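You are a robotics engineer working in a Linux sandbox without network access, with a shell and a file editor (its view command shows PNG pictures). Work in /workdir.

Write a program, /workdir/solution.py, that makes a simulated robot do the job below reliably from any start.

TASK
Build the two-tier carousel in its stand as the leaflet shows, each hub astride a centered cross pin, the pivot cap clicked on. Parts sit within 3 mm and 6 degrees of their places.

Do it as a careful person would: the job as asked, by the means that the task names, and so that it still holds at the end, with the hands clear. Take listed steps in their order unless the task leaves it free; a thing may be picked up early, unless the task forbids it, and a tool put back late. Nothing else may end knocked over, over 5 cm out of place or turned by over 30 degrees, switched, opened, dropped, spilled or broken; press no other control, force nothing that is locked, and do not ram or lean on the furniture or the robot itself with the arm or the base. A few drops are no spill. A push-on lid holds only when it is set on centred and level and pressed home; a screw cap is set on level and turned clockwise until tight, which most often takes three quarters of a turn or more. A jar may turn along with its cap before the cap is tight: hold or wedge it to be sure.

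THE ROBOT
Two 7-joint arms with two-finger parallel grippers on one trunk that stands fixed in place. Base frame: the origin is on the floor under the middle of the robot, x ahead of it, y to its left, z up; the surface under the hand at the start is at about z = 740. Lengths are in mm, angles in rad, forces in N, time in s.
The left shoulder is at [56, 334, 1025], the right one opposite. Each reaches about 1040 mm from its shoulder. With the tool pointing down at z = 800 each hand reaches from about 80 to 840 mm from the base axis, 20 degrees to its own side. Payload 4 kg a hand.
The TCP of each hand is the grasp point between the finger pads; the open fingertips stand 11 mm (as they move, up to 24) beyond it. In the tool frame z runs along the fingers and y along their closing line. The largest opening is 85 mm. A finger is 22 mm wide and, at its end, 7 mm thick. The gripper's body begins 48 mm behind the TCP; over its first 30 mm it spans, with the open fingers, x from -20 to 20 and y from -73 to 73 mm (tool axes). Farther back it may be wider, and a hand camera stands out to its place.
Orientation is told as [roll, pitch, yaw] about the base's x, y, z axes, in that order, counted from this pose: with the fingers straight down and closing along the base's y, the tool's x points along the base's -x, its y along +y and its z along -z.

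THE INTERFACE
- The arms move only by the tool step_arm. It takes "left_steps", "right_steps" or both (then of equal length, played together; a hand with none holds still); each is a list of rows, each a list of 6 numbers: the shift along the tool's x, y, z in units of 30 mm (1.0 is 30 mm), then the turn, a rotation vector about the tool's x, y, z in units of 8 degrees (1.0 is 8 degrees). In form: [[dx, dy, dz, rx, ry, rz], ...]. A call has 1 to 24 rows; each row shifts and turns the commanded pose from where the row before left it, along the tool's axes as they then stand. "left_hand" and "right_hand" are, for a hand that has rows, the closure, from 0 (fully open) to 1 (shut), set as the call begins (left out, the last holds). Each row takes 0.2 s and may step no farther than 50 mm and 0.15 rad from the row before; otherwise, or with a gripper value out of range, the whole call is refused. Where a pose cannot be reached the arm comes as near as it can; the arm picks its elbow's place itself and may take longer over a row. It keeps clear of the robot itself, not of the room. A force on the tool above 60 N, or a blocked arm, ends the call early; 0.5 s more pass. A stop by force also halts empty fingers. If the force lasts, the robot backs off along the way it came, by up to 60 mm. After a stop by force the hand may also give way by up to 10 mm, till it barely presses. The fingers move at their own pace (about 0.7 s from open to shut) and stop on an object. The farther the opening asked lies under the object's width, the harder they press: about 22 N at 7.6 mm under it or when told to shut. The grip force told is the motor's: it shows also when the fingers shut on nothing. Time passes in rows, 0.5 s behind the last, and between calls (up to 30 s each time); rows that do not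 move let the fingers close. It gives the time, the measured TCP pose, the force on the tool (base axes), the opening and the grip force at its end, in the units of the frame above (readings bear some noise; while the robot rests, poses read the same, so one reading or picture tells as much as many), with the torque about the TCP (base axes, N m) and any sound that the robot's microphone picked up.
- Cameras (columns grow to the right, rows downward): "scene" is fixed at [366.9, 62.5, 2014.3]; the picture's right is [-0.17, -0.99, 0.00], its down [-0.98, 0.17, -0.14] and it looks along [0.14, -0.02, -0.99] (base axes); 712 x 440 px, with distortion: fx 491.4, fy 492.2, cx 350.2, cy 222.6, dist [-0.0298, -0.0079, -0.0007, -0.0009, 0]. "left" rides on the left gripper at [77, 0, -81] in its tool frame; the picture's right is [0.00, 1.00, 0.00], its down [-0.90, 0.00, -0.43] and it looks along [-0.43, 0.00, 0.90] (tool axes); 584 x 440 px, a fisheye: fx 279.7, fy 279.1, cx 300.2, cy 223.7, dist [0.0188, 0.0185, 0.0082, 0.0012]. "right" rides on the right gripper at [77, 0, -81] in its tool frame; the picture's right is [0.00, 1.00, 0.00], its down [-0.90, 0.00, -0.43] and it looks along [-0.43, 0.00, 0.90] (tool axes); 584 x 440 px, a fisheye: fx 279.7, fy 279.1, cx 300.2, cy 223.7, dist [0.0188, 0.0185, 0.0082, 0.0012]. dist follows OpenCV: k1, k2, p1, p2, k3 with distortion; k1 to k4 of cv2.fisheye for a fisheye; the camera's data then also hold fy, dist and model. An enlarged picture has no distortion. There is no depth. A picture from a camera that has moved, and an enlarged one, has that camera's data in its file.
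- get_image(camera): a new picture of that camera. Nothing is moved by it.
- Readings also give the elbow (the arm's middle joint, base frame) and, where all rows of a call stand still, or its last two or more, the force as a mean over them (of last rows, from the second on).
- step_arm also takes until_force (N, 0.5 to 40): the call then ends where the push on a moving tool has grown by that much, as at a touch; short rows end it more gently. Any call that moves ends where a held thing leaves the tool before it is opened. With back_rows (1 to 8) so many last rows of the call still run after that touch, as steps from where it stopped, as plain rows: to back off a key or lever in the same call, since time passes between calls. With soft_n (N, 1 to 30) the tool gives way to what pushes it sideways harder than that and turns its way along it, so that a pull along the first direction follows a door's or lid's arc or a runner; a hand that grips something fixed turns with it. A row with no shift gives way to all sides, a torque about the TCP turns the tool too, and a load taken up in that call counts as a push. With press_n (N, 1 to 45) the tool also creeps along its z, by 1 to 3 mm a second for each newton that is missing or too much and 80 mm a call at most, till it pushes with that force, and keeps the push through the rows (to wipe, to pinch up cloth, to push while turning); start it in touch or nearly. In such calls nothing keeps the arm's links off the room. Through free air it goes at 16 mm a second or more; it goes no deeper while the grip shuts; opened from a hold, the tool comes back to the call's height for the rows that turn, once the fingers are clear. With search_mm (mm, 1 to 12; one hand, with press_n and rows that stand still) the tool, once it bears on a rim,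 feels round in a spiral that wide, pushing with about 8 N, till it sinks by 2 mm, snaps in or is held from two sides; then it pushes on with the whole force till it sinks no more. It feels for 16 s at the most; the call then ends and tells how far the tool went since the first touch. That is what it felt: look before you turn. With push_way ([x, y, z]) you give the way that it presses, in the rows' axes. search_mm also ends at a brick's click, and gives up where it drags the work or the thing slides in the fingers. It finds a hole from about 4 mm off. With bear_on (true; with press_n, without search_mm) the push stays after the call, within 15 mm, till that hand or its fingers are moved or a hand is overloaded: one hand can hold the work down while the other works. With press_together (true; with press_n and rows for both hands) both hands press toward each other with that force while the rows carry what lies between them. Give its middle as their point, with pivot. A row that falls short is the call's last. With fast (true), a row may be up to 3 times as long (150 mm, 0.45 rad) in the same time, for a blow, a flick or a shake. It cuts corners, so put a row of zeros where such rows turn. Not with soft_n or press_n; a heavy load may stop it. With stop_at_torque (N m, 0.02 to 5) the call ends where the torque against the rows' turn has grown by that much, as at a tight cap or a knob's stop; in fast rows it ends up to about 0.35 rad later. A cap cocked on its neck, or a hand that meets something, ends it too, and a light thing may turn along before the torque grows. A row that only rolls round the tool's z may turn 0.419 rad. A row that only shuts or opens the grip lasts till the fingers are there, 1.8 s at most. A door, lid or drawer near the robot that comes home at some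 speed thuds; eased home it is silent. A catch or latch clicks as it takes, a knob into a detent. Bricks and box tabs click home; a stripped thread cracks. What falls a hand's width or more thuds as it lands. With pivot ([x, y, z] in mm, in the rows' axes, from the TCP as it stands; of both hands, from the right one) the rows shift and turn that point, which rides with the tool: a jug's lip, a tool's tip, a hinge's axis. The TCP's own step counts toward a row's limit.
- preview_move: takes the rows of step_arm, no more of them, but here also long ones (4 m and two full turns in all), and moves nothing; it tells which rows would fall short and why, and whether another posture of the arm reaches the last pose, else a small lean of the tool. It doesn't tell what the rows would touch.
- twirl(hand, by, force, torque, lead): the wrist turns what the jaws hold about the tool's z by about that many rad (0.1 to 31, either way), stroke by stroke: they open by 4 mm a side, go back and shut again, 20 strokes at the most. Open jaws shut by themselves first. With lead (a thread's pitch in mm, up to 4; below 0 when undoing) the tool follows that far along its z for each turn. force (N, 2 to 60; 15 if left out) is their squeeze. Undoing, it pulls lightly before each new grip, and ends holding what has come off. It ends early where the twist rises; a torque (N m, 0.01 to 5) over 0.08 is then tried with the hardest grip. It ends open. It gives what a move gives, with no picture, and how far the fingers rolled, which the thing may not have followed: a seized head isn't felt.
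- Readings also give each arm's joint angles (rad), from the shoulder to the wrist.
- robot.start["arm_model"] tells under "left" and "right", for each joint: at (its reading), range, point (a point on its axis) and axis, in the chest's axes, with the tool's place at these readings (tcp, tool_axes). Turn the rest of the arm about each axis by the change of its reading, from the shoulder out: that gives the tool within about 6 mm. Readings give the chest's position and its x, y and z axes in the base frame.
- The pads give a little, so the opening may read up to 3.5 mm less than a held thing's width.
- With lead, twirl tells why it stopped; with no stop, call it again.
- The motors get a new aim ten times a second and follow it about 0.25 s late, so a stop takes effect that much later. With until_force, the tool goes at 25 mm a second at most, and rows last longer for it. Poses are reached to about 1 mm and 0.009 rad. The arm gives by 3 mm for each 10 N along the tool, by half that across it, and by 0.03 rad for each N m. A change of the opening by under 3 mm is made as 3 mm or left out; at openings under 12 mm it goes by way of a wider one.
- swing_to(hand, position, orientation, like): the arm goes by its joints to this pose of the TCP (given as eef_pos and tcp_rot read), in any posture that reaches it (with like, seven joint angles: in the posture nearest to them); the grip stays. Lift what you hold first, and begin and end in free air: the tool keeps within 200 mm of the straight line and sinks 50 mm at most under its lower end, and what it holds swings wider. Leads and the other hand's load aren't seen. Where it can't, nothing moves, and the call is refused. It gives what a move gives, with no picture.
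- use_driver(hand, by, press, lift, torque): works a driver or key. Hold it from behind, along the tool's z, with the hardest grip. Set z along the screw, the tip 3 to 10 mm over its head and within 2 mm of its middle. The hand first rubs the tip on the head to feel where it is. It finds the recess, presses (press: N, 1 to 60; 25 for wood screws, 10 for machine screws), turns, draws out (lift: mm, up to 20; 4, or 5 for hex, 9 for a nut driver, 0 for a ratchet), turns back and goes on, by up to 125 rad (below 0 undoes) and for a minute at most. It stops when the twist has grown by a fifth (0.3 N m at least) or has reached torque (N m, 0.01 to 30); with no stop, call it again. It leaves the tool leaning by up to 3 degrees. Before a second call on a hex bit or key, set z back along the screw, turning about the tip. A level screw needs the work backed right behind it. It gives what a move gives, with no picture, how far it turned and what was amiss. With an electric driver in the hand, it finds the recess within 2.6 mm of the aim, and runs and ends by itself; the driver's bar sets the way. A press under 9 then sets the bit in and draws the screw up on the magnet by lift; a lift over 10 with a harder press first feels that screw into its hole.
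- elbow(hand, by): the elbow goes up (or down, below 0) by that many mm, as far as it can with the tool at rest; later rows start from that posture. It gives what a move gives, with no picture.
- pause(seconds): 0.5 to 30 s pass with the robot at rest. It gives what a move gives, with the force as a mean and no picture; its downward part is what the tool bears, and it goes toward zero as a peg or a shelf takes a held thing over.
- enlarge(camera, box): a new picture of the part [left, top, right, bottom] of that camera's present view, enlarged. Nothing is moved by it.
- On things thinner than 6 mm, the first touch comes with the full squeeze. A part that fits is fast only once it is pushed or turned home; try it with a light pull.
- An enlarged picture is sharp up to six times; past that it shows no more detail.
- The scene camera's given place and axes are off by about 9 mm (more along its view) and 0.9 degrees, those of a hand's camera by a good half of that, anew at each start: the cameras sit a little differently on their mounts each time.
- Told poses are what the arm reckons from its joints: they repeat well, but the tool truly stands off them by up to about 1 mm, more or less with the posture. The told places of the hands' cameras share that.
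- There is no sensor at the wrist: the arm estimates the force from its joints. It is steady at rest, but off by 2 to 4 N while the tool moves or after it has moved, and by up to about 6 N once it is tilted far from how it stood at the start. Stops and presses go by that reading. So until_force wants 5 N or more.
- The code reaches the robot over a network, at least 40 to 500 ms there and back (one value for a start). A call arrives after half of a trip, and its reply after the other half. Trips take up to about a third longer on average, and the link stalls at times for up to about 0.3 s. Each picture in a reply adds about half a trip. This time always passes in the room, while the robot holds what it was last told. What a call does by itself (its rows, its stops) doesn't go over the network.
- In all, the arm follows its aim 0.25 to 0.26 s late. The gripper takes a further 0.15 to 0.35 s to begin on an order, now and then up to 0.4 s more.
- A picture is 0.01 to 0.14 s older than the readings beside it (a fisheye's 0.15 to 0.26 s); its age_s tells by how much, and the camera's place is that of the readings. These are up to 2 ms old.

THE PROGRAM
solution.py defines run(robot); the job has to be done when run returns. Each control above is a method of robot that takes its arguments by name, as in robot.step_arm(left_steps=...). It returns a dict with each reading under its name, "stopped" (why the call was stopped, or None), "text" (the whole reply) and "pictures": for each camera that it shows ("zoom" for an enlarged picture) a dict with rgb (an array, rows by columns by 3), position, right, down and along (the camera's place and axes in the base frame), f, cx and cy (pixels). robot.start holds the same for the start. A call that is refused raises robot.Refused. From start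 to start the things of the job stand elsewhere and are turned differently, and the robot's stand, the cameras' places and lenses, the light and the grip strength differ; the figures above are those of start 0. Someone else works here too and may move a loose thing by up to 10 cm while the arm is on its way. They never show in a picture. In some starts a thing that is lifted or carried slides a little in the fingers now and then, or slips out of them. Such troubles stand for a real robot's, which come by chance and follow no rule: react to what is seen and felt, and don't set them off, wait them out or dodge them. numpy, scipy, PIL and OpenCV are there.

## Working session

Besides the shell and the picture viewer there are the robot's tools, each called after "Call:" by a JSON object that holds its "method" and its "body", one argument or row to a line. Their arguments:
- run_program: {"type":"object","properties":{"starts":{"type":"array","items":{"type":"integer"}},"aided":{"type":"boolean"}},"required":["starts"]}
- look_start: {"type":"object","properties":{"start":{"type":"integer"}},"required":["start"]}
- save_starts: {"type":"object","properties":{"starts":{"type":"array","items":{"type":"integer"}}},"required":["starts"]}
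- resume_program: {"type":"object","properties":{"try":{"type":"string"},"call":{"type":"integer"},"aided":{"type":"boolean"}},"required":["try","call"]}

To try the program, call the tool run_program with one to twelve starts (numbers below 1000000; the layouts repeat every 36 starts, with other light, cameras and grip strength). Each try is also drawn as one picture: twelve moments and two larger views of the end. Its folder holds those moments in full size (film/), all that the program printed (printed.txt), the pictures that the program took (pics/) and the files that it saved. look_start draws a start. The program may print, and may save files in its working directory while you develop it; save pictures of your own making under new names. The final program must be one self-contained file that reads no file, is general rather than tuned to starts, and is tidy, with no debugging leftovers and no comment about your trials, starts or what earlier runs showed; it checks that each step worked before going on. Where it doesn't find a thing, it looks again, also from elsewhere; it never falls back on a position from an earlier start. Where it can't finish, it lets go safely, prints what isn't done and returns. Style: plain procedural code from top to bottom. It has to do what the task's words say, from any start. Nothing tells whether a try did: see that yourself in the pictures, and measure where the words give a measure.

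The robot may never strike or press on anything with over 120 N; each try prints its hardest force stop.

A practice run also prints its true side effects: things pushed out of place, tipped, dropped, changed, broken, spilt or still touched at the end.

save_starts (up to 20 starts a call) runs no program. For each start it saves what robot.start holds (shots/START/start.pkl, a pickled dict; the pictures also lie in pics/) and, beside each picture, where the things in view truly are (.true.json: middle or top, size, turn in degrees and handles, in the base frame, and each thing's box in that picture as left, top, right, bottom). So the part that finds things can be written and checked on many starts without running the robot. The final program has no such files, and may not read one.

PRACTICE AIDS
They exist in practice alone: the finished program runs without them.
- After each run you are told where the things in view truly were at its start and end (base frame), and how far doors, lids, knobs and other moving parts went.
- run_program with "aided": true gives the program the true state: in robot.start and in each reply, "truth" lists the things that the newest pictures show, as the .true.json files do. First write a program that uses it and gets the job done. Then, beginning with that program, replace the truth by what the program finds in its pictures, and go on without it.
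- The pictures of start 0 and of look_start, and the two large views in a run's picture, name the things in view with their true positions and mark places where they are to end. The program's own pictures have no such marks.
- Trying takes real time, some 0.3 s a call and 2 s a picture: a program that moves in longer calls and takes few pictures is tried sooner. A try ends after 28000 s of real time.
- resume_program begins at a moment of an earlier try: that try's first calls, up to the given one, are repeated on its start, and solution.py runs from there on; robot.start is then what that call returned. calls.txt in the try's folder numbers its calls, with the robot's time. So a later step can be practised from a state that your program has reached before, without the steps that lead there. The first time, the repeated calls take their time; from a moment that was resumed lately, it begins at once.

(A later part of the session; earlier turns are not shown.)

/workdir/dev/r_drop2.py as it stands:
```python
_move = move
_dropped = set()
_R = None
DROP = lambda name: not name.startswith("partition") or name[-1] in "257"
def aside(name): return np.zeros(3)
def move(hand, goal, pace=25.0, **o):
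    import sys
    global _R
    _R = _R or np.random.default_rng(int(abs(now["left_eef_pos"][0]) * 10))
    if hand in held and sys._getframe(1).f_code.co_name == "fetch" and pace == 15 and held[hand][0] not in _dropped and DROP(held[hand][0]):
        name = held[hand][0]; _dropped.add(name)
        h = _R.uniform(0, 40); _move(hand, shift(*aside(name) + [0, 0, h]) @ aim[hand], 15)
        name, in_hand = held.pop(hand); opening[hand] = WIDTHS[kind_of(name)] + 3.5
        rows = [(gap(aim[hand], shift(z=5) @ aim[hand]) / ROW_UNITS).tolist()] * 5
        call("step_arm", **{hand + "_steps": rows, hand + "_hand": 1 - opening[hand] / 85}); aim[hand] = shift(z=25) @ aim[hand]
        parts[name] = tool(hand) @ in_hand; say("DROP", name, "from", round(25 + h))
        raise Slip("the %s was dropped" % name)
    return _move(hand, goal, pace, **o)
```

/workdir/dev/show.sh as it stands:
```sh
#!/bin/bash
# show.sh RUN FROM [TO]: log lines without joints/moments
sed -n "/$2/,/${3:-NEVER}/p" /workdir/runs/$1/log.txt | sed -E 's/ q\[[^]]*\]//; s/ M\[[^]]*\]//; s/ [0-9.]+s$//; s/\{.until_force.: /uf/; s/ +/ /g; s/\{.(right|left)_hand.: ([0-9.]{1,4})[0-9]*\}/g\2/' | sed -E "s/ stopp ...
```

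Call:
{"method": "run_program", "body": {
  "starts": [4,10,15,9]
}}

```text
start 4: the program ran to its end; ended at 2215 s after 1450 calls; force stops 0; side effects: none; picture: runs/021_start4/film.png
truly, at the start (base frame, mm): carousel stand middle [505.0, -86.0, 768.0], turned 102.0 degrees; carousel pole middle [827.0, -340.0, 781.0], turned 3.0 degrees; cross pin middle [726.0, -523.0, 775.0], turned -87.0 degrees; tray hub middle [737.0, -227.0, 778.0], turned -87.0 degrees; carousel tray middle [495.0, 320.0, 753.0], turned -174.0 degrees; tray partition middle [765.0, 386.0, 771.0], turned 0.0 degrees; tray partition middle [765.0, 350.0, 771.0], turned 0.0 degrees; tray partition middle [765.0, 314.0, 771.0], turned 0.0 degrees; tray partition middle [765.0, 278.0, 771.0], turned 0.0 degrees; retaining collar middle [744.0, -374.0, 769.0], turned -87.0 degrees; cross pin middle [766.0, -521.0, 775.0], turned -87.0 degrees; tray hub middle [740.0, -300.0, 778.0], turned -87.0 degrees; carousel tray middle [493.0, -420.0, 753.0], turned 160.0 degrees; tray partition middle [765.0, 242.0, 771.0], turned 0.0 degrees; tray partition middle [765.0, 206.0, 771.0], turned 0.0 degrees; tray partition middle [765.0, 170.0, 771.0], turned 0.0 degrees
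truly, at the end (base frame, mm): carousel stand middle [505.0, -86.0, 768.0], turned 102.0 degrees; carousel pole middle [505.0, -86.0, 913.0], turned 12.0 degrees; cross pin middle [504.0, -86.0, 835.0], turned 12.0 degrees; tray hub middle [505.0, -86.0, 849.0], turned -78.0 degrees; carousel tray middle [505.0, -87.0, 860.0], turned 102.0 degrees; tray partition middle [582.0, -70.0, 876.0], turned 12.0 degrees; tray partition middle [428.0, -104.0, 876.0], turned 12.0 degrees; tray partition middle [488.0, -9.0, 877.0], turned -78.0 degrees; tray partition middle [522.0, -164.0, 875.0], turned -78.0 degrees; retaining collar middle [505.0, -86.0, 910.0], turned -47.0 degrees; cross pin middle [506.0, -86.0, 975.0], turned 12.0 degrees; tray hub middle [505.0, -86.0, 989.0], turned -79.0 degrees; carousel tray middle [504.0, -87.0, 1000.0], turned -169.0 degrees; tray partition middle [489.0, -9.0, 1017.0], turned -79.0 degrees; tray partition middle [520.0, -164.0, 1016.0], turned -79.0 degrees; tray partition middle [427.0, -102.0, 1016.0], turned 11.0 degrees
The carousel is built.

start 10: the program ran to its end; ended at 860 s after 635 calls; force stops 0; side effects: none; picture: runs/021_start10/film.png
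truly, at the start (base frame, mm): carousel stand middle [508.0, -75.0, 768.0], turned 68.0 degrees; carousel pole middle [825.0, -312.0, 781.0], turned 0.0 degrees; cross pin middle [715.0, -490.0, 775.0], turned -90.0 degrees; tray hub middle [740.0, -195.0, 778.0], turned -90.0 degrees; carousel tray middle [491.0, 281.0, 753.0], turned 0.0 degrees; tray partition middle [784.0, 382.0, 771.0], turned -5.0 degrees; tray partition middle [781.0, 346.0, 771.0], turned -5.0 degrees; tray partition middle [778.0, 310.0, 771.0], turned -5.0 degrees; tray partition middle [774.0, 274.0, 771.0], turned -5.0 degrees; retaining collar middle [740.0, -342.0, 769.0], turned -90.0 degrees; cross pin middle [755.0, -490.0, 775.0], turned -90.0 degrees; tray hub middle [740.0, -268.0, 778.0], turned -90.0 degrees; carousel tray middle [494.0, -466.0, 753.0], turned 68.0 degrees; tray partition middle [771.0, 238.0, 771.0], turned -5.0 degrees; tray partition middle [768.0, 202.0, 771.0], turned -5.0 degrees; tray partition middle [765.0, 167.0, 771.0], turned -5.0 degrees
truly, at the end (base frame, mm): carousel stand middle [490.0, -62.0, 768.0], turned 68.0 degrees; carousel pole middle [490.0, -62.0, 913.0], turned 158.0 degrees; tray hub middle [489.0, -62.0, 849.0], turned -114.0 degrees; carousel tray middle [489.0, -62.0, 860.0], turned -114.0 degrees; tray partition middle [561.0, -93.0, 876.0], turned -24.0 degrees; tray partition middle [781.0, 346.0, 771.0], turned -5.0 degrees; tray partition middle [778.0, 310.0, 771.0], turned -5.0 degrees; tray partition middle [774.0, 274.0, 771.0], turned -5.0 degrees; retaining collar middle [740.0, -342.0, 769.0], turned -90.0 degrees; cross pin middle [755.0, -490.0, 775.0], turned -90.0 degrees; tray hub middle [740.0, -268.0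, 778.0], turned -90.0 degrees; carousel tray middle [494.0, -466.0, 753.0], turned 68.0 degrees; tray partition middle [771.0, 238.0, 771.0], turned -5.0 degrees; tray partition middle [768.0, 202.0, 771.0], turned -5.0 degrees; tray partition middle [765.0, 167.0, 771.0], turned -5.0 degrees; tray partition middle [761.0, 131.0, 771.0], turned -5.0 degrees
Stopped: the partition 1 could not be fitted. Not done: partition 1, partition 2, partition 3, partition 4, collar 1, pin 2, hub 2, tray 2, partition 5, partition 6, partition 7, partition 8, collar 2, cap, the cap's click.

start 15: the program ran to its end; ended at 342 s after 253 calls; force stops 0; side effects: none; picture: runs/021_start15/film.png
truly, at the start (base frame, mm): carousel stand middle [399.0, 4.0, 768.0], turned 38.0 degrees; carousel pole middle [728.0, -212.0, 781.0], turned 4.0 degrees; cross pin middle [631.0, -396.0, 775.0], turned -86.0 degrees; tray hub middle [635.0, -100.0, 778.0], turned -86.0 degrees; carousel tray middle [398.0, 340.0, 753.0], turned -84.0 degrees; tray partition middle [642.0, 433.0, 771.0], turned 4.0 degrees; tray partition middle [645.0, 397.0, 771.0], turned 4.0 degrees; tray partition middle [647.0, 361.0, 771.0], turned 4.0 degrees; tray partition middle [649.0, 325.0, 771.0], turned 4.0 degrees; retaining collar middle [645.0, -247.0, 769.0], turned -86.0 degrees; cross pin middle [670.0, -394.0, 775.0], turned -86.0 degrees; tray hub middle [640.0, -173.0, 778.0], turned -86.0 degrees; carousel tray middle [402.0, -356.0, 753.0], turned -173.0 degrees; tray partition middle [652.0, 289.0, 771.0], turned 4.0 degrees; tray partition middle [654.0, 253.0, 771.0], turned 4.0 degrees; tray partition middle [656.0, 217.0, 771.0], turned 4.0 degrees
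truly, at the end (base frame, mm): carousel stand middle [399.0, 4.0, 768.0], turned 38.0 degrees; carousel pole middle [399.0, 4.0, 913.0], turned 128.0 degrees; cross pin middle [659.0, -395.0, 763.0], turned -87.0 degrees; tray hub middle [635.0, -100.0, 778.0], turned -86.0 degrees; carousel tray middle [398.0, 340.0, 753.0], turned -84.0 degrees; tray partition middle [642.0, 433.0, 771.0], turned 4.0 degrees; tray partition middle [645.0, 397.0, 771.0], turned 4.0 degrees; tray partition middle [647.0, 361.0, 771.0], turned 4.0 degrees; tray partition middle [649.0, 325.0, 771.0], turned 4.0 degrees; retaining collar middle [645.0, -247.0, 769.0], turned -86.0 degrees; cross pin middle [671.0, -394.0, 775.0], turned -86.0 degrees; tray hub middle [640.0, -173.0, 778.0], turned -86.0 degrees; carousel tray middle [402.0, -356.0, 753.0], turned -173.0 degrees; tray partition middle [652.0, 289.0, 771.0], turned 4.0 degrees; tray partition middle [654.0, 253.0, 771.0], turned 4.0 degrees; tray partition middle [656.0, 217.0, 771.0], turned 4.0 degrees
Stopped: the pin 1 could not be fitted. Not done: pin 1, hub 1, tray 1, partition 1, partition 2, partition 3, partition 4, collar 1, pin 2, hub 2, tray 2, partition 5, partition 6, partition 7, partition 8, collar 2, cap, the cap's click.

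start 9: the program ran to its end; ended at 965 s after 926 calls; force stops 0; side effects: none; picture: runs/021_start9/film.png
truly, at the start (base frame, mm): carousel stand middle [344.0, -154.0, 768.0], turned -124.0 degrees; carousel pole middle [671.0, -442.0, 781.0], turned 0.0 degrees; cross pin middle [560.0, -620.0, 775.0], turned -90.0 degrees; tray hub middle [586.0, -325.0, 778.0], turned -90.0 degrees; carousel tray middle [366.0, 251.0, 753.0], turned 176.0 degrees; tray partition middle [625.0, 283.0, 771.0], turned -3.0 degrees; tray partition middle [624.0, 247.0, 771.0], turned -3.0 degrees; tray partition middle [622.0, 211.0, 771.0], turned -3.0 degrees; tray partition middle [621.0, 175.0, 771.0], turned -3.0 degrees; retaining collar middle [586.0, -472.0, 769.0], turned -90.0 degrees; cross pin middle [600.0, -620.0, 775.0], turned -90.0 degrees; tray hub middle [586.0, -398.0, 778.0], turned -90.0 degrees; carousel tray middle [325.0, -563.0, 753.0], turned 156.0 degrees; tray partition middle [619.0, 139.0, 771.0], turned -3.0 degrees; tray partition middle [617.0, 103.0, 771.0], turned -3.0 degrees; tray partition middle [616.0, 67.0, 771.0], turned -3.0 degrees
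truly, at the end (base frame, mm): carousel stand middle [344.0, -154.0, 768.0], turned -124.0 degrees; carousel pole middle [654.0, -444.0, 776.0], turned 8.0 degrees; cross pin middle [560.0, -620.0, 775.0], turned -90.0 degrees; tray hub middle [586.0, -325.0, 778.0], turned -90.0 degrees; carousel tray middle [366.0, 251.0, 753.0], turned 176.0 degrees; tray partition middle [625.0, 283.0, 771.0], turned -3.0 degrees; tray partition middle [624.0, 247.0, 771.0], turned -3.0 degrees; tray partition middle [622.0, 211.0, 771.0], turned -3.0 degrees; tray partition middle [621.0, 175.0, 771.0], turned -3.0 degrees; retaining collar middle [586.0, -472.0, 769.0], turned -90.0 degrees; cross pin middle [600.0, -620.0, 775.0], turned -90.0 degrees; tray hub middle [586.0, -398.0, 778.0], turned -90.0 degrees; carousel tray middle [325.0, -563.0, 753.0], turned 156.0 degrees; tray partition middle [619.0, 139.0, 771.0], turned -3.0 degrees; tray partition middle [617.0, 103.0, 771.0], turned -3.0 degrees; tray partition middle [616.0, 67.0, 771.0], turned -3.0 degrees
Stopped: the pole could not be fitted. Not done: pole, pin 1, hub 1, tray 1, partition 1, partition 2, partition 3, partition 4, collar 1, pin 2, hub 2, tray 2, partition 5, partition 6, partition 7, partition 8, collar 2, cap, the cap's click.
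```

```bash
cd /workdir; for r in 4 10 15 9; do echo "== $r"; grep -E "TROUBLE|SLIP|DROP|REFOUND|REFUSED|POSTURE" runs/021_start$r/log.txt | cut -c1-140 | uniq -c; done; grep RESULT runs/021_start4/log.txt | awk '{printf "%s %s %s | ", $2,$3,$4}'
```

```text
== 4
      1   #114 t202 SLIP in step_arm the pole slipped out of the fingers [ 821.62 -222.68  807.17] rpy [90.09 -0.55  3.04] stopped in row 7 (right h
      1 TROUBLE in fetch the pole slipped out of the fingers
      1 DROP pole from 27
      1 TROUBLE in fetch the pole was dropped
      1 DROP pin 1 from 26
      1 TROUBLE in fetch the pin 1 was dropped
      1   #286 t479 SLIP in step_arm the hub 1 slipped out of the fingers [ 737.08 -226.77  785.44] rpy [-0.   -0.13  3.16] stopped in row 7 (right 
      1 TROUBLE in fetch the hub 1 slipped out of the fingers
      1 DROP hub 1 from 44
      1 TROUBLE in fetch the hub 1 was dropped
      1   #333 t544 SLIP in step_arm the hub 1 slipped out of the fingers [ 745.4  -199.65  841.5 ] rpy [-0.17  0.17  1.37] stopped in row 4 (right 
      1 TROUBLE in fetch the hub 1 slipped out of the fingers
      1 DROP tray 1 from 48
      1 TROUBLE in fetch the tray 1 was dropped
      1 DROP partition 2 from 58
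      1 TROUBLE in fetch the partition 2 was dropped
      1 DROP collar 1 from 36
      1 TROUBLE in fetch the collar 1 was dropped
      1 DROP pin 2 from 46
      1 TROUBLE in fetch the pin 2 was dropped
      1   #870 t1372 SLIP in step_arm the hub 2 slipped out of the fingers [ 740.62 -300.25  801.32] rpy [ 0.   -0.23  3.32] stopped in row 2 (right
      1 TROUBLE in fetch the hub 2 slipped out of the fingers
      2   REFUSED swing_to it found no way there; nothing moved
      1 DROP tray 2 from 58
      1 TROUBLE in fetch the tray 2 was dropped
      1 DROP partition 5 from 28
      1 TROUBLE in fetch the partition 5 was dropped
      1 DROP partition 7 from 42
      1 TROUBLE in fetch the partition 7 was dropped
      1 TROUBLE in hover the collar 2 is not where it was
      1 REFOUND collar 2 [ 788.91 -451.49  760.37] rpy [-0.02  0.01 22.92]
      1 DROP collar 2 from 34
      1 TROUBLE in fetch the collar 2 was dropped
      1 DROP cap from 49
      1 TROUBLE in fetch the cap was dropped
      1 TROUBLE in hover the cap is not where it was
      1 REFOUND cap [ 830.34 -558.48  760.1 ] rpy [  0.03   0.01 103.13]
== 10
      1 DROP pole from 62
      1 TROUBLE in fetch the pole was dropped
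      1 DROP pin 1 from 31
      1 TROUBLE in fetch the pin 1 was dropped
      1 DROP hub 1 from 39
      1 TROUBLE in fetch the hub 1 was dropped
      1 DROP tray 1 from 26
      1 TROUBLE in fetch the tray 1 was dropped
== 15
      1 DROP pole from 28
      1 TROUBLE in fetch the pole was dropped
      1 DROP pin 1 from 63
      1 TROUBLE in fetch the pin 1 was dropped
      1 TROUBLE in fetch the pin 1 is no longer under the fingers
      1 REFOUND pin 1 [ 802.62 -186.56  762.96] rpy [90.02  0.    2.2 ]
     10 TROUBLE in hover neither hand can take the pin 1 to its place
== 9
      1 DROP pole from 51
      1 TROUBLE in fetch the pole was dropped
      1 TROUBLE in hover the pole is not where it was
      1 REFOUND pole [ 669.15 -560.99  769.66] rpy [  90.01    0.02 -173.01]
      1 TROUBLE in hover the pole is not where it was
      1 REFOUND pole [ 667.15 -561.71  769.46] rpy [  89.99    0.01 -173.41]
      1 TROUBLE in hover the pole is not where it was
      1 REFOUND pole [ 667.21 -561.52  769.29] rpy [  90.02    0.01 -173.38]
      1 TROUBLE in hover the pole is not where it was
      1 REFOUND pole [ 667.09 -561.72  769.4 ] rpy [  90.      0.   -173.36]
      1 TROUBLE in hover the pole is not where it was
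      1 REFOUND pole [ 667.25 -561.56  769.32] rpy [  90.09   -0.01 -173.33]
      1 TROUBLE in hover the pole is not where it was
      1 REFOUND pole [ 667.34 -561.69  769.55] rpy [  90.04    0.   -173.32]
      1 TROUBLE in hover the pole is not where it was
      1 REFOUND pole [ 667.2  -561.24  769.41] rpy [  90.13   -0.01 -173.35]
      1 TROUBLE in hover the pole is not where it was
      1 REFOUND pole [ 667.08 -561.53  769.31] rpy [  90.06    0.01 -173.37]
      1 TROUBLE in hover the pole is not where it was
      1 REFOUND pole [ 667.4  -562.04  769.44] rpy [  89.98   -0.01 -173.34]
      1 TROUBLE in hover the pole is not where it was
      1 REFOUND pole [ 667.26 -562.08  769.56] rpy [  89.99   -0.   -173.35]
      1 TROUBLE in hover the pole is not where it was
pole 0.32 [-0.19 | pin 1 22.51 | pin 1 0.49 | hub 1 0.51 | tray 1 0.49 | partition 1 1.09 | partition 2 0.83 | partition 3 1.78 | partition 4 1.31 | collar 1 0.63 | pin 2 21.76 | pin 2 0.6 | hub 2 0.34 | tray 2 0.46 | partition 5 0.77 | partition 6 0.19 | partition 7 0.51 | partition 8 0.75 | collar 2 0.2 | cap 0.55 [ | 
```

```bash
cd /workdir && dev/show.sh 021_start10 "===== partition 1" | sed -n '22,75p' | cut -c1-170; grep RESULT runs/021_start10/log.txt | tail -12
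```

```text
>> present left
 #436 t609 swing l n0 p[719.3, 154.0, 1012.4] F[1.9, 1.5, -1.8] w4.8 
 #437 t611 swing l n0 p[653.8, -44.9, 964.1] F[1.0, 2.5, -0.1] w4.8 
 #438 t612 swing l n0 p[618.1, -120.2, 951.6] F[-0.2, 0.1, -2.7] w4.8 
>> feed left
 #439 t613 step_ l n1 uf10} p[618.5, -119.9, 949.5] F[-0.1, 0.6, -2.8] w4.8 
 #440 t614 step_ l n2 p[606.4, -147.2, 948.9] F[-2.5, 0.4, -1.3] w4.8 
 #443 t616 step_ l n3 p[630.0, -93.1, 949.9] F[1.1, 1.5, -1.5] w4.8 
 fit132 partition INHAND v[445] s=0.36 d=[ 0. -0.09 -0. 0. -0. -0.03] [-44.25 -0.11 21.41] rpy [-179.99 14.32 -179.97]
 fit133 tray v[442, 445] s=0.42 d=[-0.7 0.98 -0.04 -0. 0.19 -0.06] [510.31 -72.82 847.16] rpy [ 0.03 0.26 -23.42]
 #446 t619 step_ l n2 p[618.8, -119.2, 941.0] F[-0.9, 2.8, -1.9] w4.8 
>> enter left 22.2
 #447 t621 step_ l n3 uf8} p[617.6, -119.8, 931.8] F[-0.8, 2.6, -1.2] w4.8 
 #449 t624 step_ l n7 uf7} p[617.3, -119.8, 923.7] F[-0.9, 2.1, -1.3] w4.8 
 fit134 partition INHAND v[451] s=0.22 d=[ 0. 0.17 0. 0.02 -0. -0.02] [-44.25 0.05 21.41] rpy [-179.97 14.32 -179.95]
 fit135 tray v[451] s=0.28 d=[-0.59 0.04 -0.02 0.03 -0.05 -0.03] [509.78 -72.55 847.14] rpy [ 0.07 0.22 -23.45]
 #452 t627 step_ l n3 uf10} p[617.9, -120.0, 915.4] F[0.6, 2.0, 1.7] w4.8 
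 #453 t629 step_ l n4 uf7} p[617.9, -119.5, 910.2] F[-0.1, 1.9, 1.6] w4.8 
 fit136 partition INHAND v[455] s=0.27 d=[-0. 0.64 -0. -0.08 0. 0.4 ] [-44.25 0.78 21.41] rpy [179.83 14.32 179.62]
 fit137 tray v[455] s=0.34 d=[-0.31 0.24 0.08 0.04 -0.08 -0.02] [510.11 -72.48 847.24] rpy [ 0.07 0.19 -23.44]
 #456 t632 step_ l n1 g0.75 p[617.6, -119.4, 907.2] F[-0.1, 2.8, -1.5] w20.7 
>> misfit left partition 1
 #457 t634 step_ l n11 uf10} p[606.9, -115.3, 959.9] F[-0.4, 0.9, -1.5] w20.7 
 #458 t635 step_ l n2 p[588.1, -160.5, 958.5] F[1.2, 0.5, -2.3] w20.7 
 #461 t638 step_ l n4 p[626.5, -68.4, 958.8] F[-1.3, 2.9, -0.8] w20.7 
 #464 t640 step_ l n2 p[607.1, -114.5, 959.0] F[-0.6, 1.6, -2.0] w20.7 
 fit138 tray v[460, 463] s=0.37 d=[ 0.46 -0.42 0.32 0.57 -0.02 0.05] [510.36 -73.05 847.56] rpy [ 0.64 0.17 -23.4 ]
 fit139 partition v[460, 463] s=0.47 d=[-6.18 1.04 -0.68 -1.84 -2.99 1.28] [ 588.57 -108.61 878.34] rpy [ -2.45 -3.44 158.09]
 fit140 partition v[460, 463] s=0.38 d=[ -6.32 2.63 -11.64 -2.19 -2.89 -0.43] [ 587.92 -109.96 886.64] rpy [ -2.82 -3.07 156.26]
RESULT partition 1 6.41 [-6.41 1.22 2.25 -1.76 -3.32 1.39]
>> regrasp left partition 1
 #465 t643 step_ l n10 uf8} p[623.5, -124.4, 913.6] F[-1.5, 0.7, -1.2] w20.7 
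 #466 t644 step_ l n2 uf8} p[625.1, -124.4, 907.9] F[-0.9, 0.6, -1.6] w20.7 
 #468 t647 step_ l n1 g1.0 p[624.9, -124.3, 908.3] F[0.8, 3.1, -1.9] w5.3 
>> feed left
 #469 t649 step_ l n6 uf7} p[621.6, -122.6, 909.5] F[2.5, 0.6, -0.5] w4.8 TOUCH6
 fit141 partition INHAND v[471] s=0.16 d=[ 0. 0.03 0. 0. -0. 0.01] [-44.51 0.04 21.77] rpy [-180. 14.32 179.99]
 fit142 tray v[471] s=0.39 d=[-3.02 0.37 0.05 0.36 0.05 0.22] [507.74 -71.52 847.62] rpy [ 1. 0.21 -23.18]
 #472 t651 step_ l n1 g0.75 p[621.2, -122.6, 907.9] F[0.3, 1.8, -1.6] w20.7 
>> misfit left partition 1
 #473 t654 step_ l n11 uf10} p[609.9, -117.8, 959.0] F[-2.4, 2.2, -3.5] w20.7 
 #474 t655 step_ l n2 p[589.5, -163.8, 957.6] F[0.7, 3.2, 0.0] w20.7 
 #477 t658 step_ l n4 p[629.3, -71.6, 957.8] F[-1.6, 2.6, -1.5] w20.7 
 #480 t660 step_ l n2 p[609.3, -116.7, 957.9] F[-0.1, 2.3, -2.8] w20.7 
 fit143 tray v[476, 479] s=0.36 d=[ 1.34 -0.31 -0.23 -0.08 -0.01 -0.24] [508.85 -72.32 847.38] rpy [ 0.92 0.21 -23.42]
 fit144 partition v[476, 479] s=0.52 d=[-0.09 -0.74 0.87 -0.1 -3.72 0.72] [ 587.91 -107.5 878.83] rpy [ -0.95 -4.73 157.47]
 fit145 partition v[476, 479] s=0.38 d=[ -6.48 1.66 -13.2 -0.48 -2.98 -0.36] [ 586.88 -108.59 884.83] rpy [ -1.39 -3.2 156.28]
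RESULT partition 1 7.01 [-7.01 0.35 2.97 0. -4.54 0.81]
>> regrasp left partition 1
 #481 t664 step_ l n10 uf8} p[624.0, -123.1, 914.4] F[0.9, 0.8, -1.7] w20.7 
 #482 t664 step_ l n2 uf8} p[624.7, -123.7, 907.8] F[1.0, 0.8, -0.2] w20.7 
 #484 t667 step_ l n1 g1.0 p[624.7, -123.6, 907.9] F[1.1, 0.7, 0.1] w5.3 
>> feed left
 #485 t669 step_ l n7 uf7} p[621.0, -122.4, 911.3] F[1.3, 0.2, -1.7] w4.8 TOUCH7
RESULT tray 1 0.25 [ 0.16  0.25  0.35  0.11 -0.11 -0.09]
RESULT partition 1 6.41 [-6.41  1.22  2.25 -1.76 -3.32  1.39]
RESULT partition 1 7.01 [-7.01  0.35  2.97  0.   -4.54  0.81]
RESULT partition 1 8.98 [-8.98  0.57  3.05 -0.03  0.54 -0.21]
RESULT partition 1 8.16 [-8.16  0.23  0.32  0.1   2.38  0.15]
RESULT partition 1 8.03 [-8.03  0.14 -0.21  0.25  2.01 -0.  ]
RESULT partition 1 7.9 [-7.9   0.68  0.43  0.02  1.75 -0.48]
RESULT partition 1 6.7 [-6.7   0.04 -0.15 -0.25  0.87 -0.46]
RESULT partition 1 6.53 [-6.53  2.49  1.03  2.33  0.3  -0.27]
RESULT partition 1 6.87 [-6.87  0.72 -0.63  0.81  0.7  -0.21]
RESULT partition 1 6.61 [-6.61  1.35  0.52 -0.53  0.26 -0.53]
RESULT partition 1 6.63 [-6.63  1.09  0.77 -0.55  0.33 -0.2 ]
```

```bash
cd /workdir && wc -l src/*.py && cat src/a_base.py src/b_vision.py
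```

```text
  184 src/a_base.py
  141 src/b_vision.py
  329 src/c_arms.py
  266 src/d_find.py
  510 src/e_handle.py
   37 src/f_run.py
 1467 total
"""Builds the two-tier corner carousel as its leaflet shows.

Lengths are in mm and angles in rad. A pose is a 4 x 4 matrix in the base frame. Every part is
found with the hand cameras, which are calibrated first, by fitting a model of its edges.
"""
import math
from functools import lru_cache, reduce
from itertools import combinations, product

import cv2
import numpy as np
from numpy.linalg import inv, norm
from scipy.optimize import least_squares
from scipy.sparse.csgraph import dijkstra
from scipy.spatial import cKDTree
from scipy.spatial.transform import Rotation

# ---------------------------------------------------------------- poses

QUARTER = math.pi / 2


def shift(x=0.0, y=0.0, z=0.0):
    pose = np.eye(4)
    pose[:3, 3] = x, y, z
    return pose


def turn(x=0.0, y=0.0, z=0.0):
    pose = np.eye(4)
    pose[:3, :3] = Rotation.from_rotvec([x, y, z]).as_matrix()
    return pose


def nudge(six):
    return shift(*six[:3]) @ turn(*six[3:])


def gap(a, b):
    """Shift and turn from pose a to pose b, in the axes of a."""
    d = inv(a) @ b
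    return np.r_[d[:3, 3], Rotation.from_matrix(d[:3, :3]).as_rotvec()]


def carry(pose, points):
    return np.asarray(points, float) @ pose[:3, :3].T + pose[:3, 3]


def unit(v):
    return v / np.maximum(norm(v, axis=-1, keepdims=True), 1e-9)


def heading(pose):
    return math.atan2(pose[1, 0], pose[0, 0])


def lean(tilt):
    """The fingers point down and, by tilt, ahead along x; the camera trails behind them."""
    return turn(y=-tilt) @ np.diag([-1.0, 1.0, -1.0, 1.0])


# ---------------------------------------------------------------- the parts

TABLE_Z, FOAM_Z, SOCKET_Z = 740.0, 760.0, 796.0
FOOT, POLE_TOP, POLE_R, HOLES = 44.0, 279.0, 9.5, (39.0, 179.0)
HUB_SLOT, HUB_FLANGE, HUB_TOP, TRAY_FLOOR, TRAY_TOP, SLOT_R = 6.4, 16.5, 36.0, 3.8, 26.0, 79.4
PIN_HALF, CAP_BORE, CAP_TOP = 33.0, 12.5, 30.0
SAMPLES = 7


def pieces(curve, length, size):
    """Cuts a curve, given over 0..1, into short runs of sample points."""
    count = max(1, round(length / size))
    return curve((np.arange(count)[:, None] + np.linspace(0.05, 0.95, SAMPLES)) / count)


def line(a, b, outward=(0, 0, 0), fillet=0.0, size=7.0):
    """A straight edge; a rounded one lies a little inside the sharp corner."""
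    a, b, outward = np.array(a, float), np.array(b, float), unit(np.array(outward, float))
    trim = unit(b - a) * fillet
    a, b = a + trim - 0.414 * fillet * outward, b - trim - 0.414 * fillet * outward
    return [(run, outward, fillet) for run in pieces(lambda t: a + t[..., None] * (b - a), norm(b - a), size)]


def loop(curve, length, size):
    runs = pieces(lambda t: np.stack(np.broadcast_arrays(*curve(2 * math.pi * t)), -1), length, size)
    return [(run, np.zeros(3), 0.0) for run in runs]


def ring(radius, z, size=7.0):
    return loop(lambda a: (radius * np.cos(a), radius * np.sin(a), z), 6.3 * radius, min(size, 0.6 * radius))


def fourfold(edges):
    turns = [turn(z=k * QUARTER) for k in range(4)]
    return [(carry(t, run), carry(t, outward), fillet) for t in turns for run, outward, fillet in edges]


def block(low, high, fillet, size=7.0):
    edges = []
    for axis in range(3):
        for first, second in ((0, 0), (0, 1), (1, 0), (1, 1)):
            side = np.roll([0.5, first, second], axis)
            a = np.where(side == 1, high, low).astype(float)
            b = np.where(side == 0, low, high).astype(float)
            edges += line(a, b, 2 * side - 1, fillet, size)
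    return edges


def square_hole(half, z, fillet):
    return fourfold(line((half, -half, z), (half, half, z), (-1, 0, 1), fillet))


def cross_hole(z, side):
    return loop(lambda a: (side * np.sqrt(POLE_R ** 2 - (3.2 * np.cos(a)) ** 2), 3.2 * np.cos(a), z + 3.2 * np.sin(a)), 20, 1.7)


def solid(boxes=(), tubes=()):
    """A body of boxes (low corner, high corner) and of tubes round z (inner radius, outer radius, from, to)."""
    return dict(boxes=boxes, tubes=tubes, size=max(norm(np.abs(box).max(0)) for box in [*boxes, *[[t[1:]] for t in tubes]]))


def distance(shape, pose, points):
    """How far the points lie outside a body."""
    x, y, z = np.moveaxis(carry(inv(pose), points), -1, 0)
    radius = np.hypot(x, y)
    sides = [(a[0] - x, x - b[0], a[1] - y, y - b[1], a[2] - z, z - b[2]) for a, b in shape["boxes"]]
    sides += [((inner or -outer) - radius, radius - outer, bottom - z, z - top) for inner, outer, bottom, top in shape["tubes"]]
    return reduce(np.minimum, [reduce(np.maximum, side) for side in sides])


def skin(shape, pitch):
    """Points all over a body."""
    def spaced(a, b):
        return np.linspace(a, b, math.ceil((b - a) / pitch) + 1)
    points = [(x, y, z) for a, b in shape["boxes"] for x, y, z in product(*map(spaced, a, b))
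              if x in (a[0], b[0]) or y in (a[1], b[1]) or z in (a[2], b[2])]
    for inner, outer, bottom, top in shape["tubes"]:
        points += [(r * math.cos(s / r), r * math.sin(s / r), z)
                   for r in spaced(inner or outer, outer) for s in spaced(0, 6 * r) for z in spaced(bottom, top)]
    return np.array(points)


def model(edges, barrels=(), boxes=(), tubes=()):
    """A body with its edges. A barrel (radius, from, to) is a full tube that shows two side lines."""
    runs, outward, fillet = (np.array(column) for column in zip(*edges))
    shape = solid(boxes, [*tubes, *[(0, *barrel) for barrel in barrels]])
    return dict(shape, runs=runs, outward=outward, fillet=fillet, barrels=barrels, skin=skin(shape, 16))


SOCKET_BOX = ((-20, -20, -20), (20, 20, 0))
FOOT_BOX = ((-6.7, -6.7, -FOOT), (6.7, 6.7, 0))
HUB_BOX = ((-15, -15, HUB_FLANGE), (15, 15, HUB_TOP))
BOSS_BOX = ((-22, -22, TRAY_FLOOR), (22, 22, TRAY_TOP))
PLATE_BOX = ((-56.5, -2.5, -25), (56.5, 2.5, 25))
RIB_BOXES = [((x, y - 1.65, TRAY_FLOOR), (x + 8.9, y + 1.65, TRAY_TOP)) for x in (22, 127.9) for y in (-4.27, 4.27)]
MODELS = {
    "socket": model(block(*SOCKET_BOX, 1.0) + square_hole(6.85, 0, 1.0), boxes=[SOCKET_BOX, ((-90, -90, -56), (90, 90, -20))]),
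    "pole": model(block(*FOOT_BOX, 1.0) + ring(POLE_R, 0, 3) + ring(POLE_R - 1.5, POLE_TOP, 3) + ring(POLE_R, POLE_TOP - 1.5, 3)
                  + [e for z in HOLES for side in (-1, 1) for e in cross_hole(z, side)],
                  barrels=[(POLE_R, 0, POLE_TOP - 1.5)], boxes=[FOOT_BOX]),
    "pin": model(ring(2, -33) + ring(2, 33) + ring(3, -31) + ring(3, 31), barrels=[(3, -31, 31)]),
    "hub": model(block(*HUB_BOX, 1.0) + ring(9.75, HUB_TOP) + ring(28, HUB_FLANGE) + ring(28, HUB_SLOT),
                 barrels=[(28, HUB_SLOT, HUB_FLANGE)], boxes=[HUB_BOX]),
    "tray": model(block(*BOSS_BOX, 1.0) + square_hole(15.1, TRAY_TOP, 1.0) + ring(140.9, TRAY_TOP, 14) + ring(136.7, TRAY_TOP, 14)
                  + fourfold([e for box in RIB_BOXES for e in block(*box, 1.0, 9) if norm(e[0][-1] - e[0][0]) > 3]),
                  boxes=[BOSS_BOX], tubes=[(136.7, 140.9, 0, TRAY_TOP), (15, 140, 0, TRAY_FLOOR)]),
    "partition": model(block(*PLATE_BOX, 1.0, 11) + 4 * [e for e in block(*PLATE_BOX, 1.0) if np.ptp(e[0][:, 1]) > 1], boxes=[PLATE_BOX]),
    "collar": model(ring(29, 0) + ring(29, 4) + ring(16, 4) + ring(16, 18) + ring(10.3, 18), barrels=[(29, 0, 4), (16, 4, 18)]),
    "cap": model(ring(13.5, 0) + ring(13.5, 18) + ring(4.5, 18) + ring(4.5, 29) + ring(3.5, 30),
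                 barrels=[(13.5, 0, 18), (4.5, 18, 29)]),
}
FOCUS = dict(socket=((0, 0, -5), 45), pole=((0, 0, 15), 85), pin=((0, 0, 0), 48), hub=((0, 0, 18), 48), tray=((0, 0, 12), 65),
             partition=((0, 0, 10), 80), collar=((0, 0, 9), 45), cap=((0, 0, 15), 35))


def focus(kind, pose):
    """The middle and the radius of the ball that holds a part's telling features."""
    point, radius = FOCUS[kind]
    return carry(pose, point), radius


def floor_under(kind, pose):
    return FOAM_Z if focus(kind, pose)[0][2] > FOAM_Z else TABLE_Z


# ---------------------------------------------------------------- fitting a part to pictures

MOUNT = np.array([[0, -0.9028, -0.43, 77], [1, 0, 0, 0], [0, -0.43, 0.9028, -81], [0, 0, 0, 1]])
mount_error = {}


def camera_pose(view):
    return view["tool"] @ MOUNT @ nudge(mount_error[view["hand"]])


def project(view, points):
    """Pixels of the points, and their depths."""
    local = carry(inv(camera_pose(view)), points)
    depth = np.maximum(local[..., 2], 1.0)
    return local[..., :2] / depth[..., None] * view["f"] + view["centre"], depth


def sample(image, pixels):
    pixels = pixels.astype(np.float32)
    return cv2.remap(image, pixels[..., 0], pixels[..., 1], cv2.INTER_LINEAR, borderMode=cv2.BORDER_REPLICATE)


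def in_picture(view, pixels):
    return np.all((pixels > 2) & (pixels < np.array(view["image"].shape[1::-1]) - 3), axis=-1)


def fingertip(width):
    """How far the fingertips stand beyond the TCP."""
    return 24.3 - 13.3 * ((width - 6) / 79) ** 2


def gripper_shape(width):
    tip, half, span = fingertip(width), width / 2, 64 + width / 8.5
    finger = [((-11, half, tip - 6), (11, half + 7, tip)), ((-11, half, tip - 39), (11, half + 14, tip - 6)),
              ((-20, half + 2, -55), (20, half + 30, tip - 39))]
    mirrored = [((a[0], -b[1], a[2]), (b[0], -a[1], b[2])) for a, b in finger]
    return solid(finger + mirrored + [((-20, -span, -105), (13, span, -50))])


@lru_cache(None)
def hand_skin(width):
    behind = solid([((-53, -15, -117), (-29, 15, -79)), ((0, -48, -166), (76, 48, -128))], [(0, 38, -128, -95)])
    camera = product(((62, -88), (73, -83), (84, -78), (90, -90), (96, -101), (75, -111)), (-13, 0, 13))
    return np.vstack([skin(gripper_shape(width), 15), skin(behind, 17), [(x, y, z) for (x, z), y in camera]])


def hidden(shape, pose, eye, points, margin):
    """Which of the points a body, grown by the margin, hides from the eye."""
    rays = points[..., None, :] + (eye - points)[..., None, :] * np.linspace(0.07, 0.92, 90)[:, None] ** 2
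    return np.any(distance(shape, pose, rays) < margin, axis=-1)


def visible_edges(kind, pose, view, others):
    """Runs of edge points of a part that this view should show, in the base frame."""
    shape, eye = MODELS[kind], camera_pose(view)[:3, 3]
    local_eye = carry(inv(pose), eye)
    runs, outward = shape["runs"], shape["outward"]
    along, sight = unit(runs[:, -1] - runs[:, 0]), local_eye - runs[:, SAMPLES // 2]
    sight = unit(sight - along * np.sum(sight * along, 1, keepdims=True))
    facing = np.sum(outward * sight, 1, keepdims=True)
    rim = np.where(facing < 0.707, unit(outward - facing * sight) - outward, 0)
    runs = (runs + (shape["fillet"][:, None] * rim)[:, None])[facing[:, 0] > -0.7]
    for radius, bottom, top in shape["barrels"]:
        half = math.acos(min(1.0, radius / max(norm(local_eye[:2]), 1e-6)))
        for angle in math.atan2(local_eye[1], local_eye[0]) + np.array([-half, half]):
            x, y = radius * math.cos(angle), radius * math.sin(angle)
            runs = np.concatenate([runs, [edge[0] for edge in line((x, y, bottom), (x, y, top))]])
    runs = carry(pose, runs)
    pixels, depth = project(view, runs)
    shown = norm(pixels[:, -1] - pixels[:, 0], axis=1) * depth[:, 0] / view["f"] / norm(runs[:, -1] - runs[:, 0], axis=1)
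    runs = runs[np.all(in_picture(view, pixels), 1) & (shown > 0.2) & (runs[:, SAMPLES // 2, 2] > view["floor"])]
    blockers = [(shape, pose, -0.5), (gripper_shape(view["width"]), view["tool"], 0.6)]
    for blocker, where, margin in blockers + [(MODELS[name], where, 0.5) for name, where in [*others, *view["load"]]]:
        runs = runs[~np.any(hidden(blocker, where, eye, runs[:, [0, -1]], margin), 1)]
    return runs


def edge_candidates(view, runs, basis, reach):
    """For each run: how a nudge in the basis moves it across itself, and the clearest image edges beside it (mm)."""
    pixels, depth = project(view, runs)
    scale = view["f"] / depth[:, SAMPLES // 2]
    across = unit(np.gradient(pixels, axis=1))[..., ::-1] * [1, -1]
    middle = carry(inv(basis), runs[:, SAMPLES // 2])
    jacobian = np.stack([np.sum((project(view, carry(basis @ nudge(step), middle))[0] - pixels[:, SAMPLES // 2])
                                * across[:, SAMPLES // 2], 1) for step in np.eye(6) * 1e-4], 1) / 1e-4 / scale[:, None]
    blur = max(1.1, np.median(scale) * max(0.15, reach / 30))
    pitch = blur / np.median(scale) / 1.5
    offsets = np.arange(-math.ceil(reach / pitch) - 2, math.ceil(reach / pitch) + 3) * pitch
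    grid = pixels[:, :, None] + across[:, :, None] * (offsets * scale[:, None, None])[..., None]
    colour = sample(cv2.GaussianBlur(view["image"], (0, 0), blur), grid.reshape(-1, len(offsets), 2))
    slope = 3.75 * np.gradient(colour.reshape(*grid.shape[:3], 3), axis=2)
    contrast = np.sqrt(np.mean(slope.mean(1) ** 2, -1))
    clarity = contrast ** 2 / (contrast ** 2 + 0.7 * slope.var(1).mean(-1) + 0.04 ** 2)
    before, here, after = contrast[:, :-2], contrast[:, 1:-1], contrast[:, 2:]
    usable = (here > before) & (here >= after) & in_picture(view, grid[:, SAMPLES // 2, 1:-1])
    strength = np.where(usable, clarity[:, 1:-1] * (0.7 + 0.3 * here / (here + 0.15)), 0)
    place = offsets[1:-1] + pitch * np.clip(0.5 * (before - after) / np.minimum(before - 2 * here + after, -1e-9), -0.5, 0.5)
    best = np.argsort(-strength, axis=1)[:, :6]
    return jacobian, np.take_along_axis(place, best, 1), np.take_along_axis(strength, best, 1)


def fit(kind, guess, views, spread, basis=None, others=()):
    """The pose of a part that best explains the views, and the share of its edges that are seen there.

    spread says how far the guess may be off along and about the axes of the basis, which is the part itself if none is given.
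    """
    basis = guess if basis is None else basis
    spread, local, x = np.array(spread, float), inv(basis) @ guess, np.zeros(6)
    random, expected = np.random.default_rng(0), 0
    finest = max(0.25, 0.6 * min(project(view, guess[:3, 3])[1] / view["f"] for view in views))
    start = float(np.clip(max(spread[:3].max(), 25 * spread[3:].max()) / 2, 2 * finest, 4.0))
    for stage, tolerance in enumerate(np.geomspace(start, finest, 4)):
        here = basis @ nudge(x)
        reach = max(1.5, 6 * tolerance)
        found = [(view, visible_edges(kind, here @ local, view, others)) for view in views]
        found = [edge_candidates(view, runs, here, reach) for view, runs in found if len(runs)]
        if sum(len(f[0]) for f in found) < 6:
            return guess, 0.0
        jacobian, place, strength = (np.concatenate(column) for column in zip(*found))
        jacobian, start_at, expected = jacobian * spread, x / spread, expected or len(place)

        def agreement(steps):
            miss = (steps @ jacobian.T)[..., None].astype(np.float32) - place.astype(np.float32)
            return strength * np.exp(-0.5 * (miss / tolerance) ** 2)

        def best_of(steps):
            return steps[np.argmax(agreement(steps).max(-1).sum(-1) - 0.3 * np.sum((start_at + steps) ** 2, -1))]

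        step = best_of(np.vstack([np.zeros(6), random.normal(0, tolerance / start, (600 if stage == 0 else 150, 6))]))
        for direction in np.linalg.svd(jacobian, full_matrices=False)[2]:
            span = min(2.5, reach / max(np.abs(jacobian @ direction).max(), 1e-6))
            step = best_of(step + np.linspace(-span, span, 31)[:, None] * direction)
        for _ in range(8):
            match = agreement(step)
            weight = match.max(1) / (2 * tolerance) ** 2
            target = place[np.arange(len(place)), match.argmax(1)]
            step = np.linalg.solve(jacobian.T * weight @ jacobian + np.eye(6), jacobian.T @ (weight * target) - start_at)
        x = gap(basis, here @ nudge(step * spread))
    return basis @ nudge(x) @ local, float(np.sum(agreement(step).max(1)) / max(len(place), expected))
```

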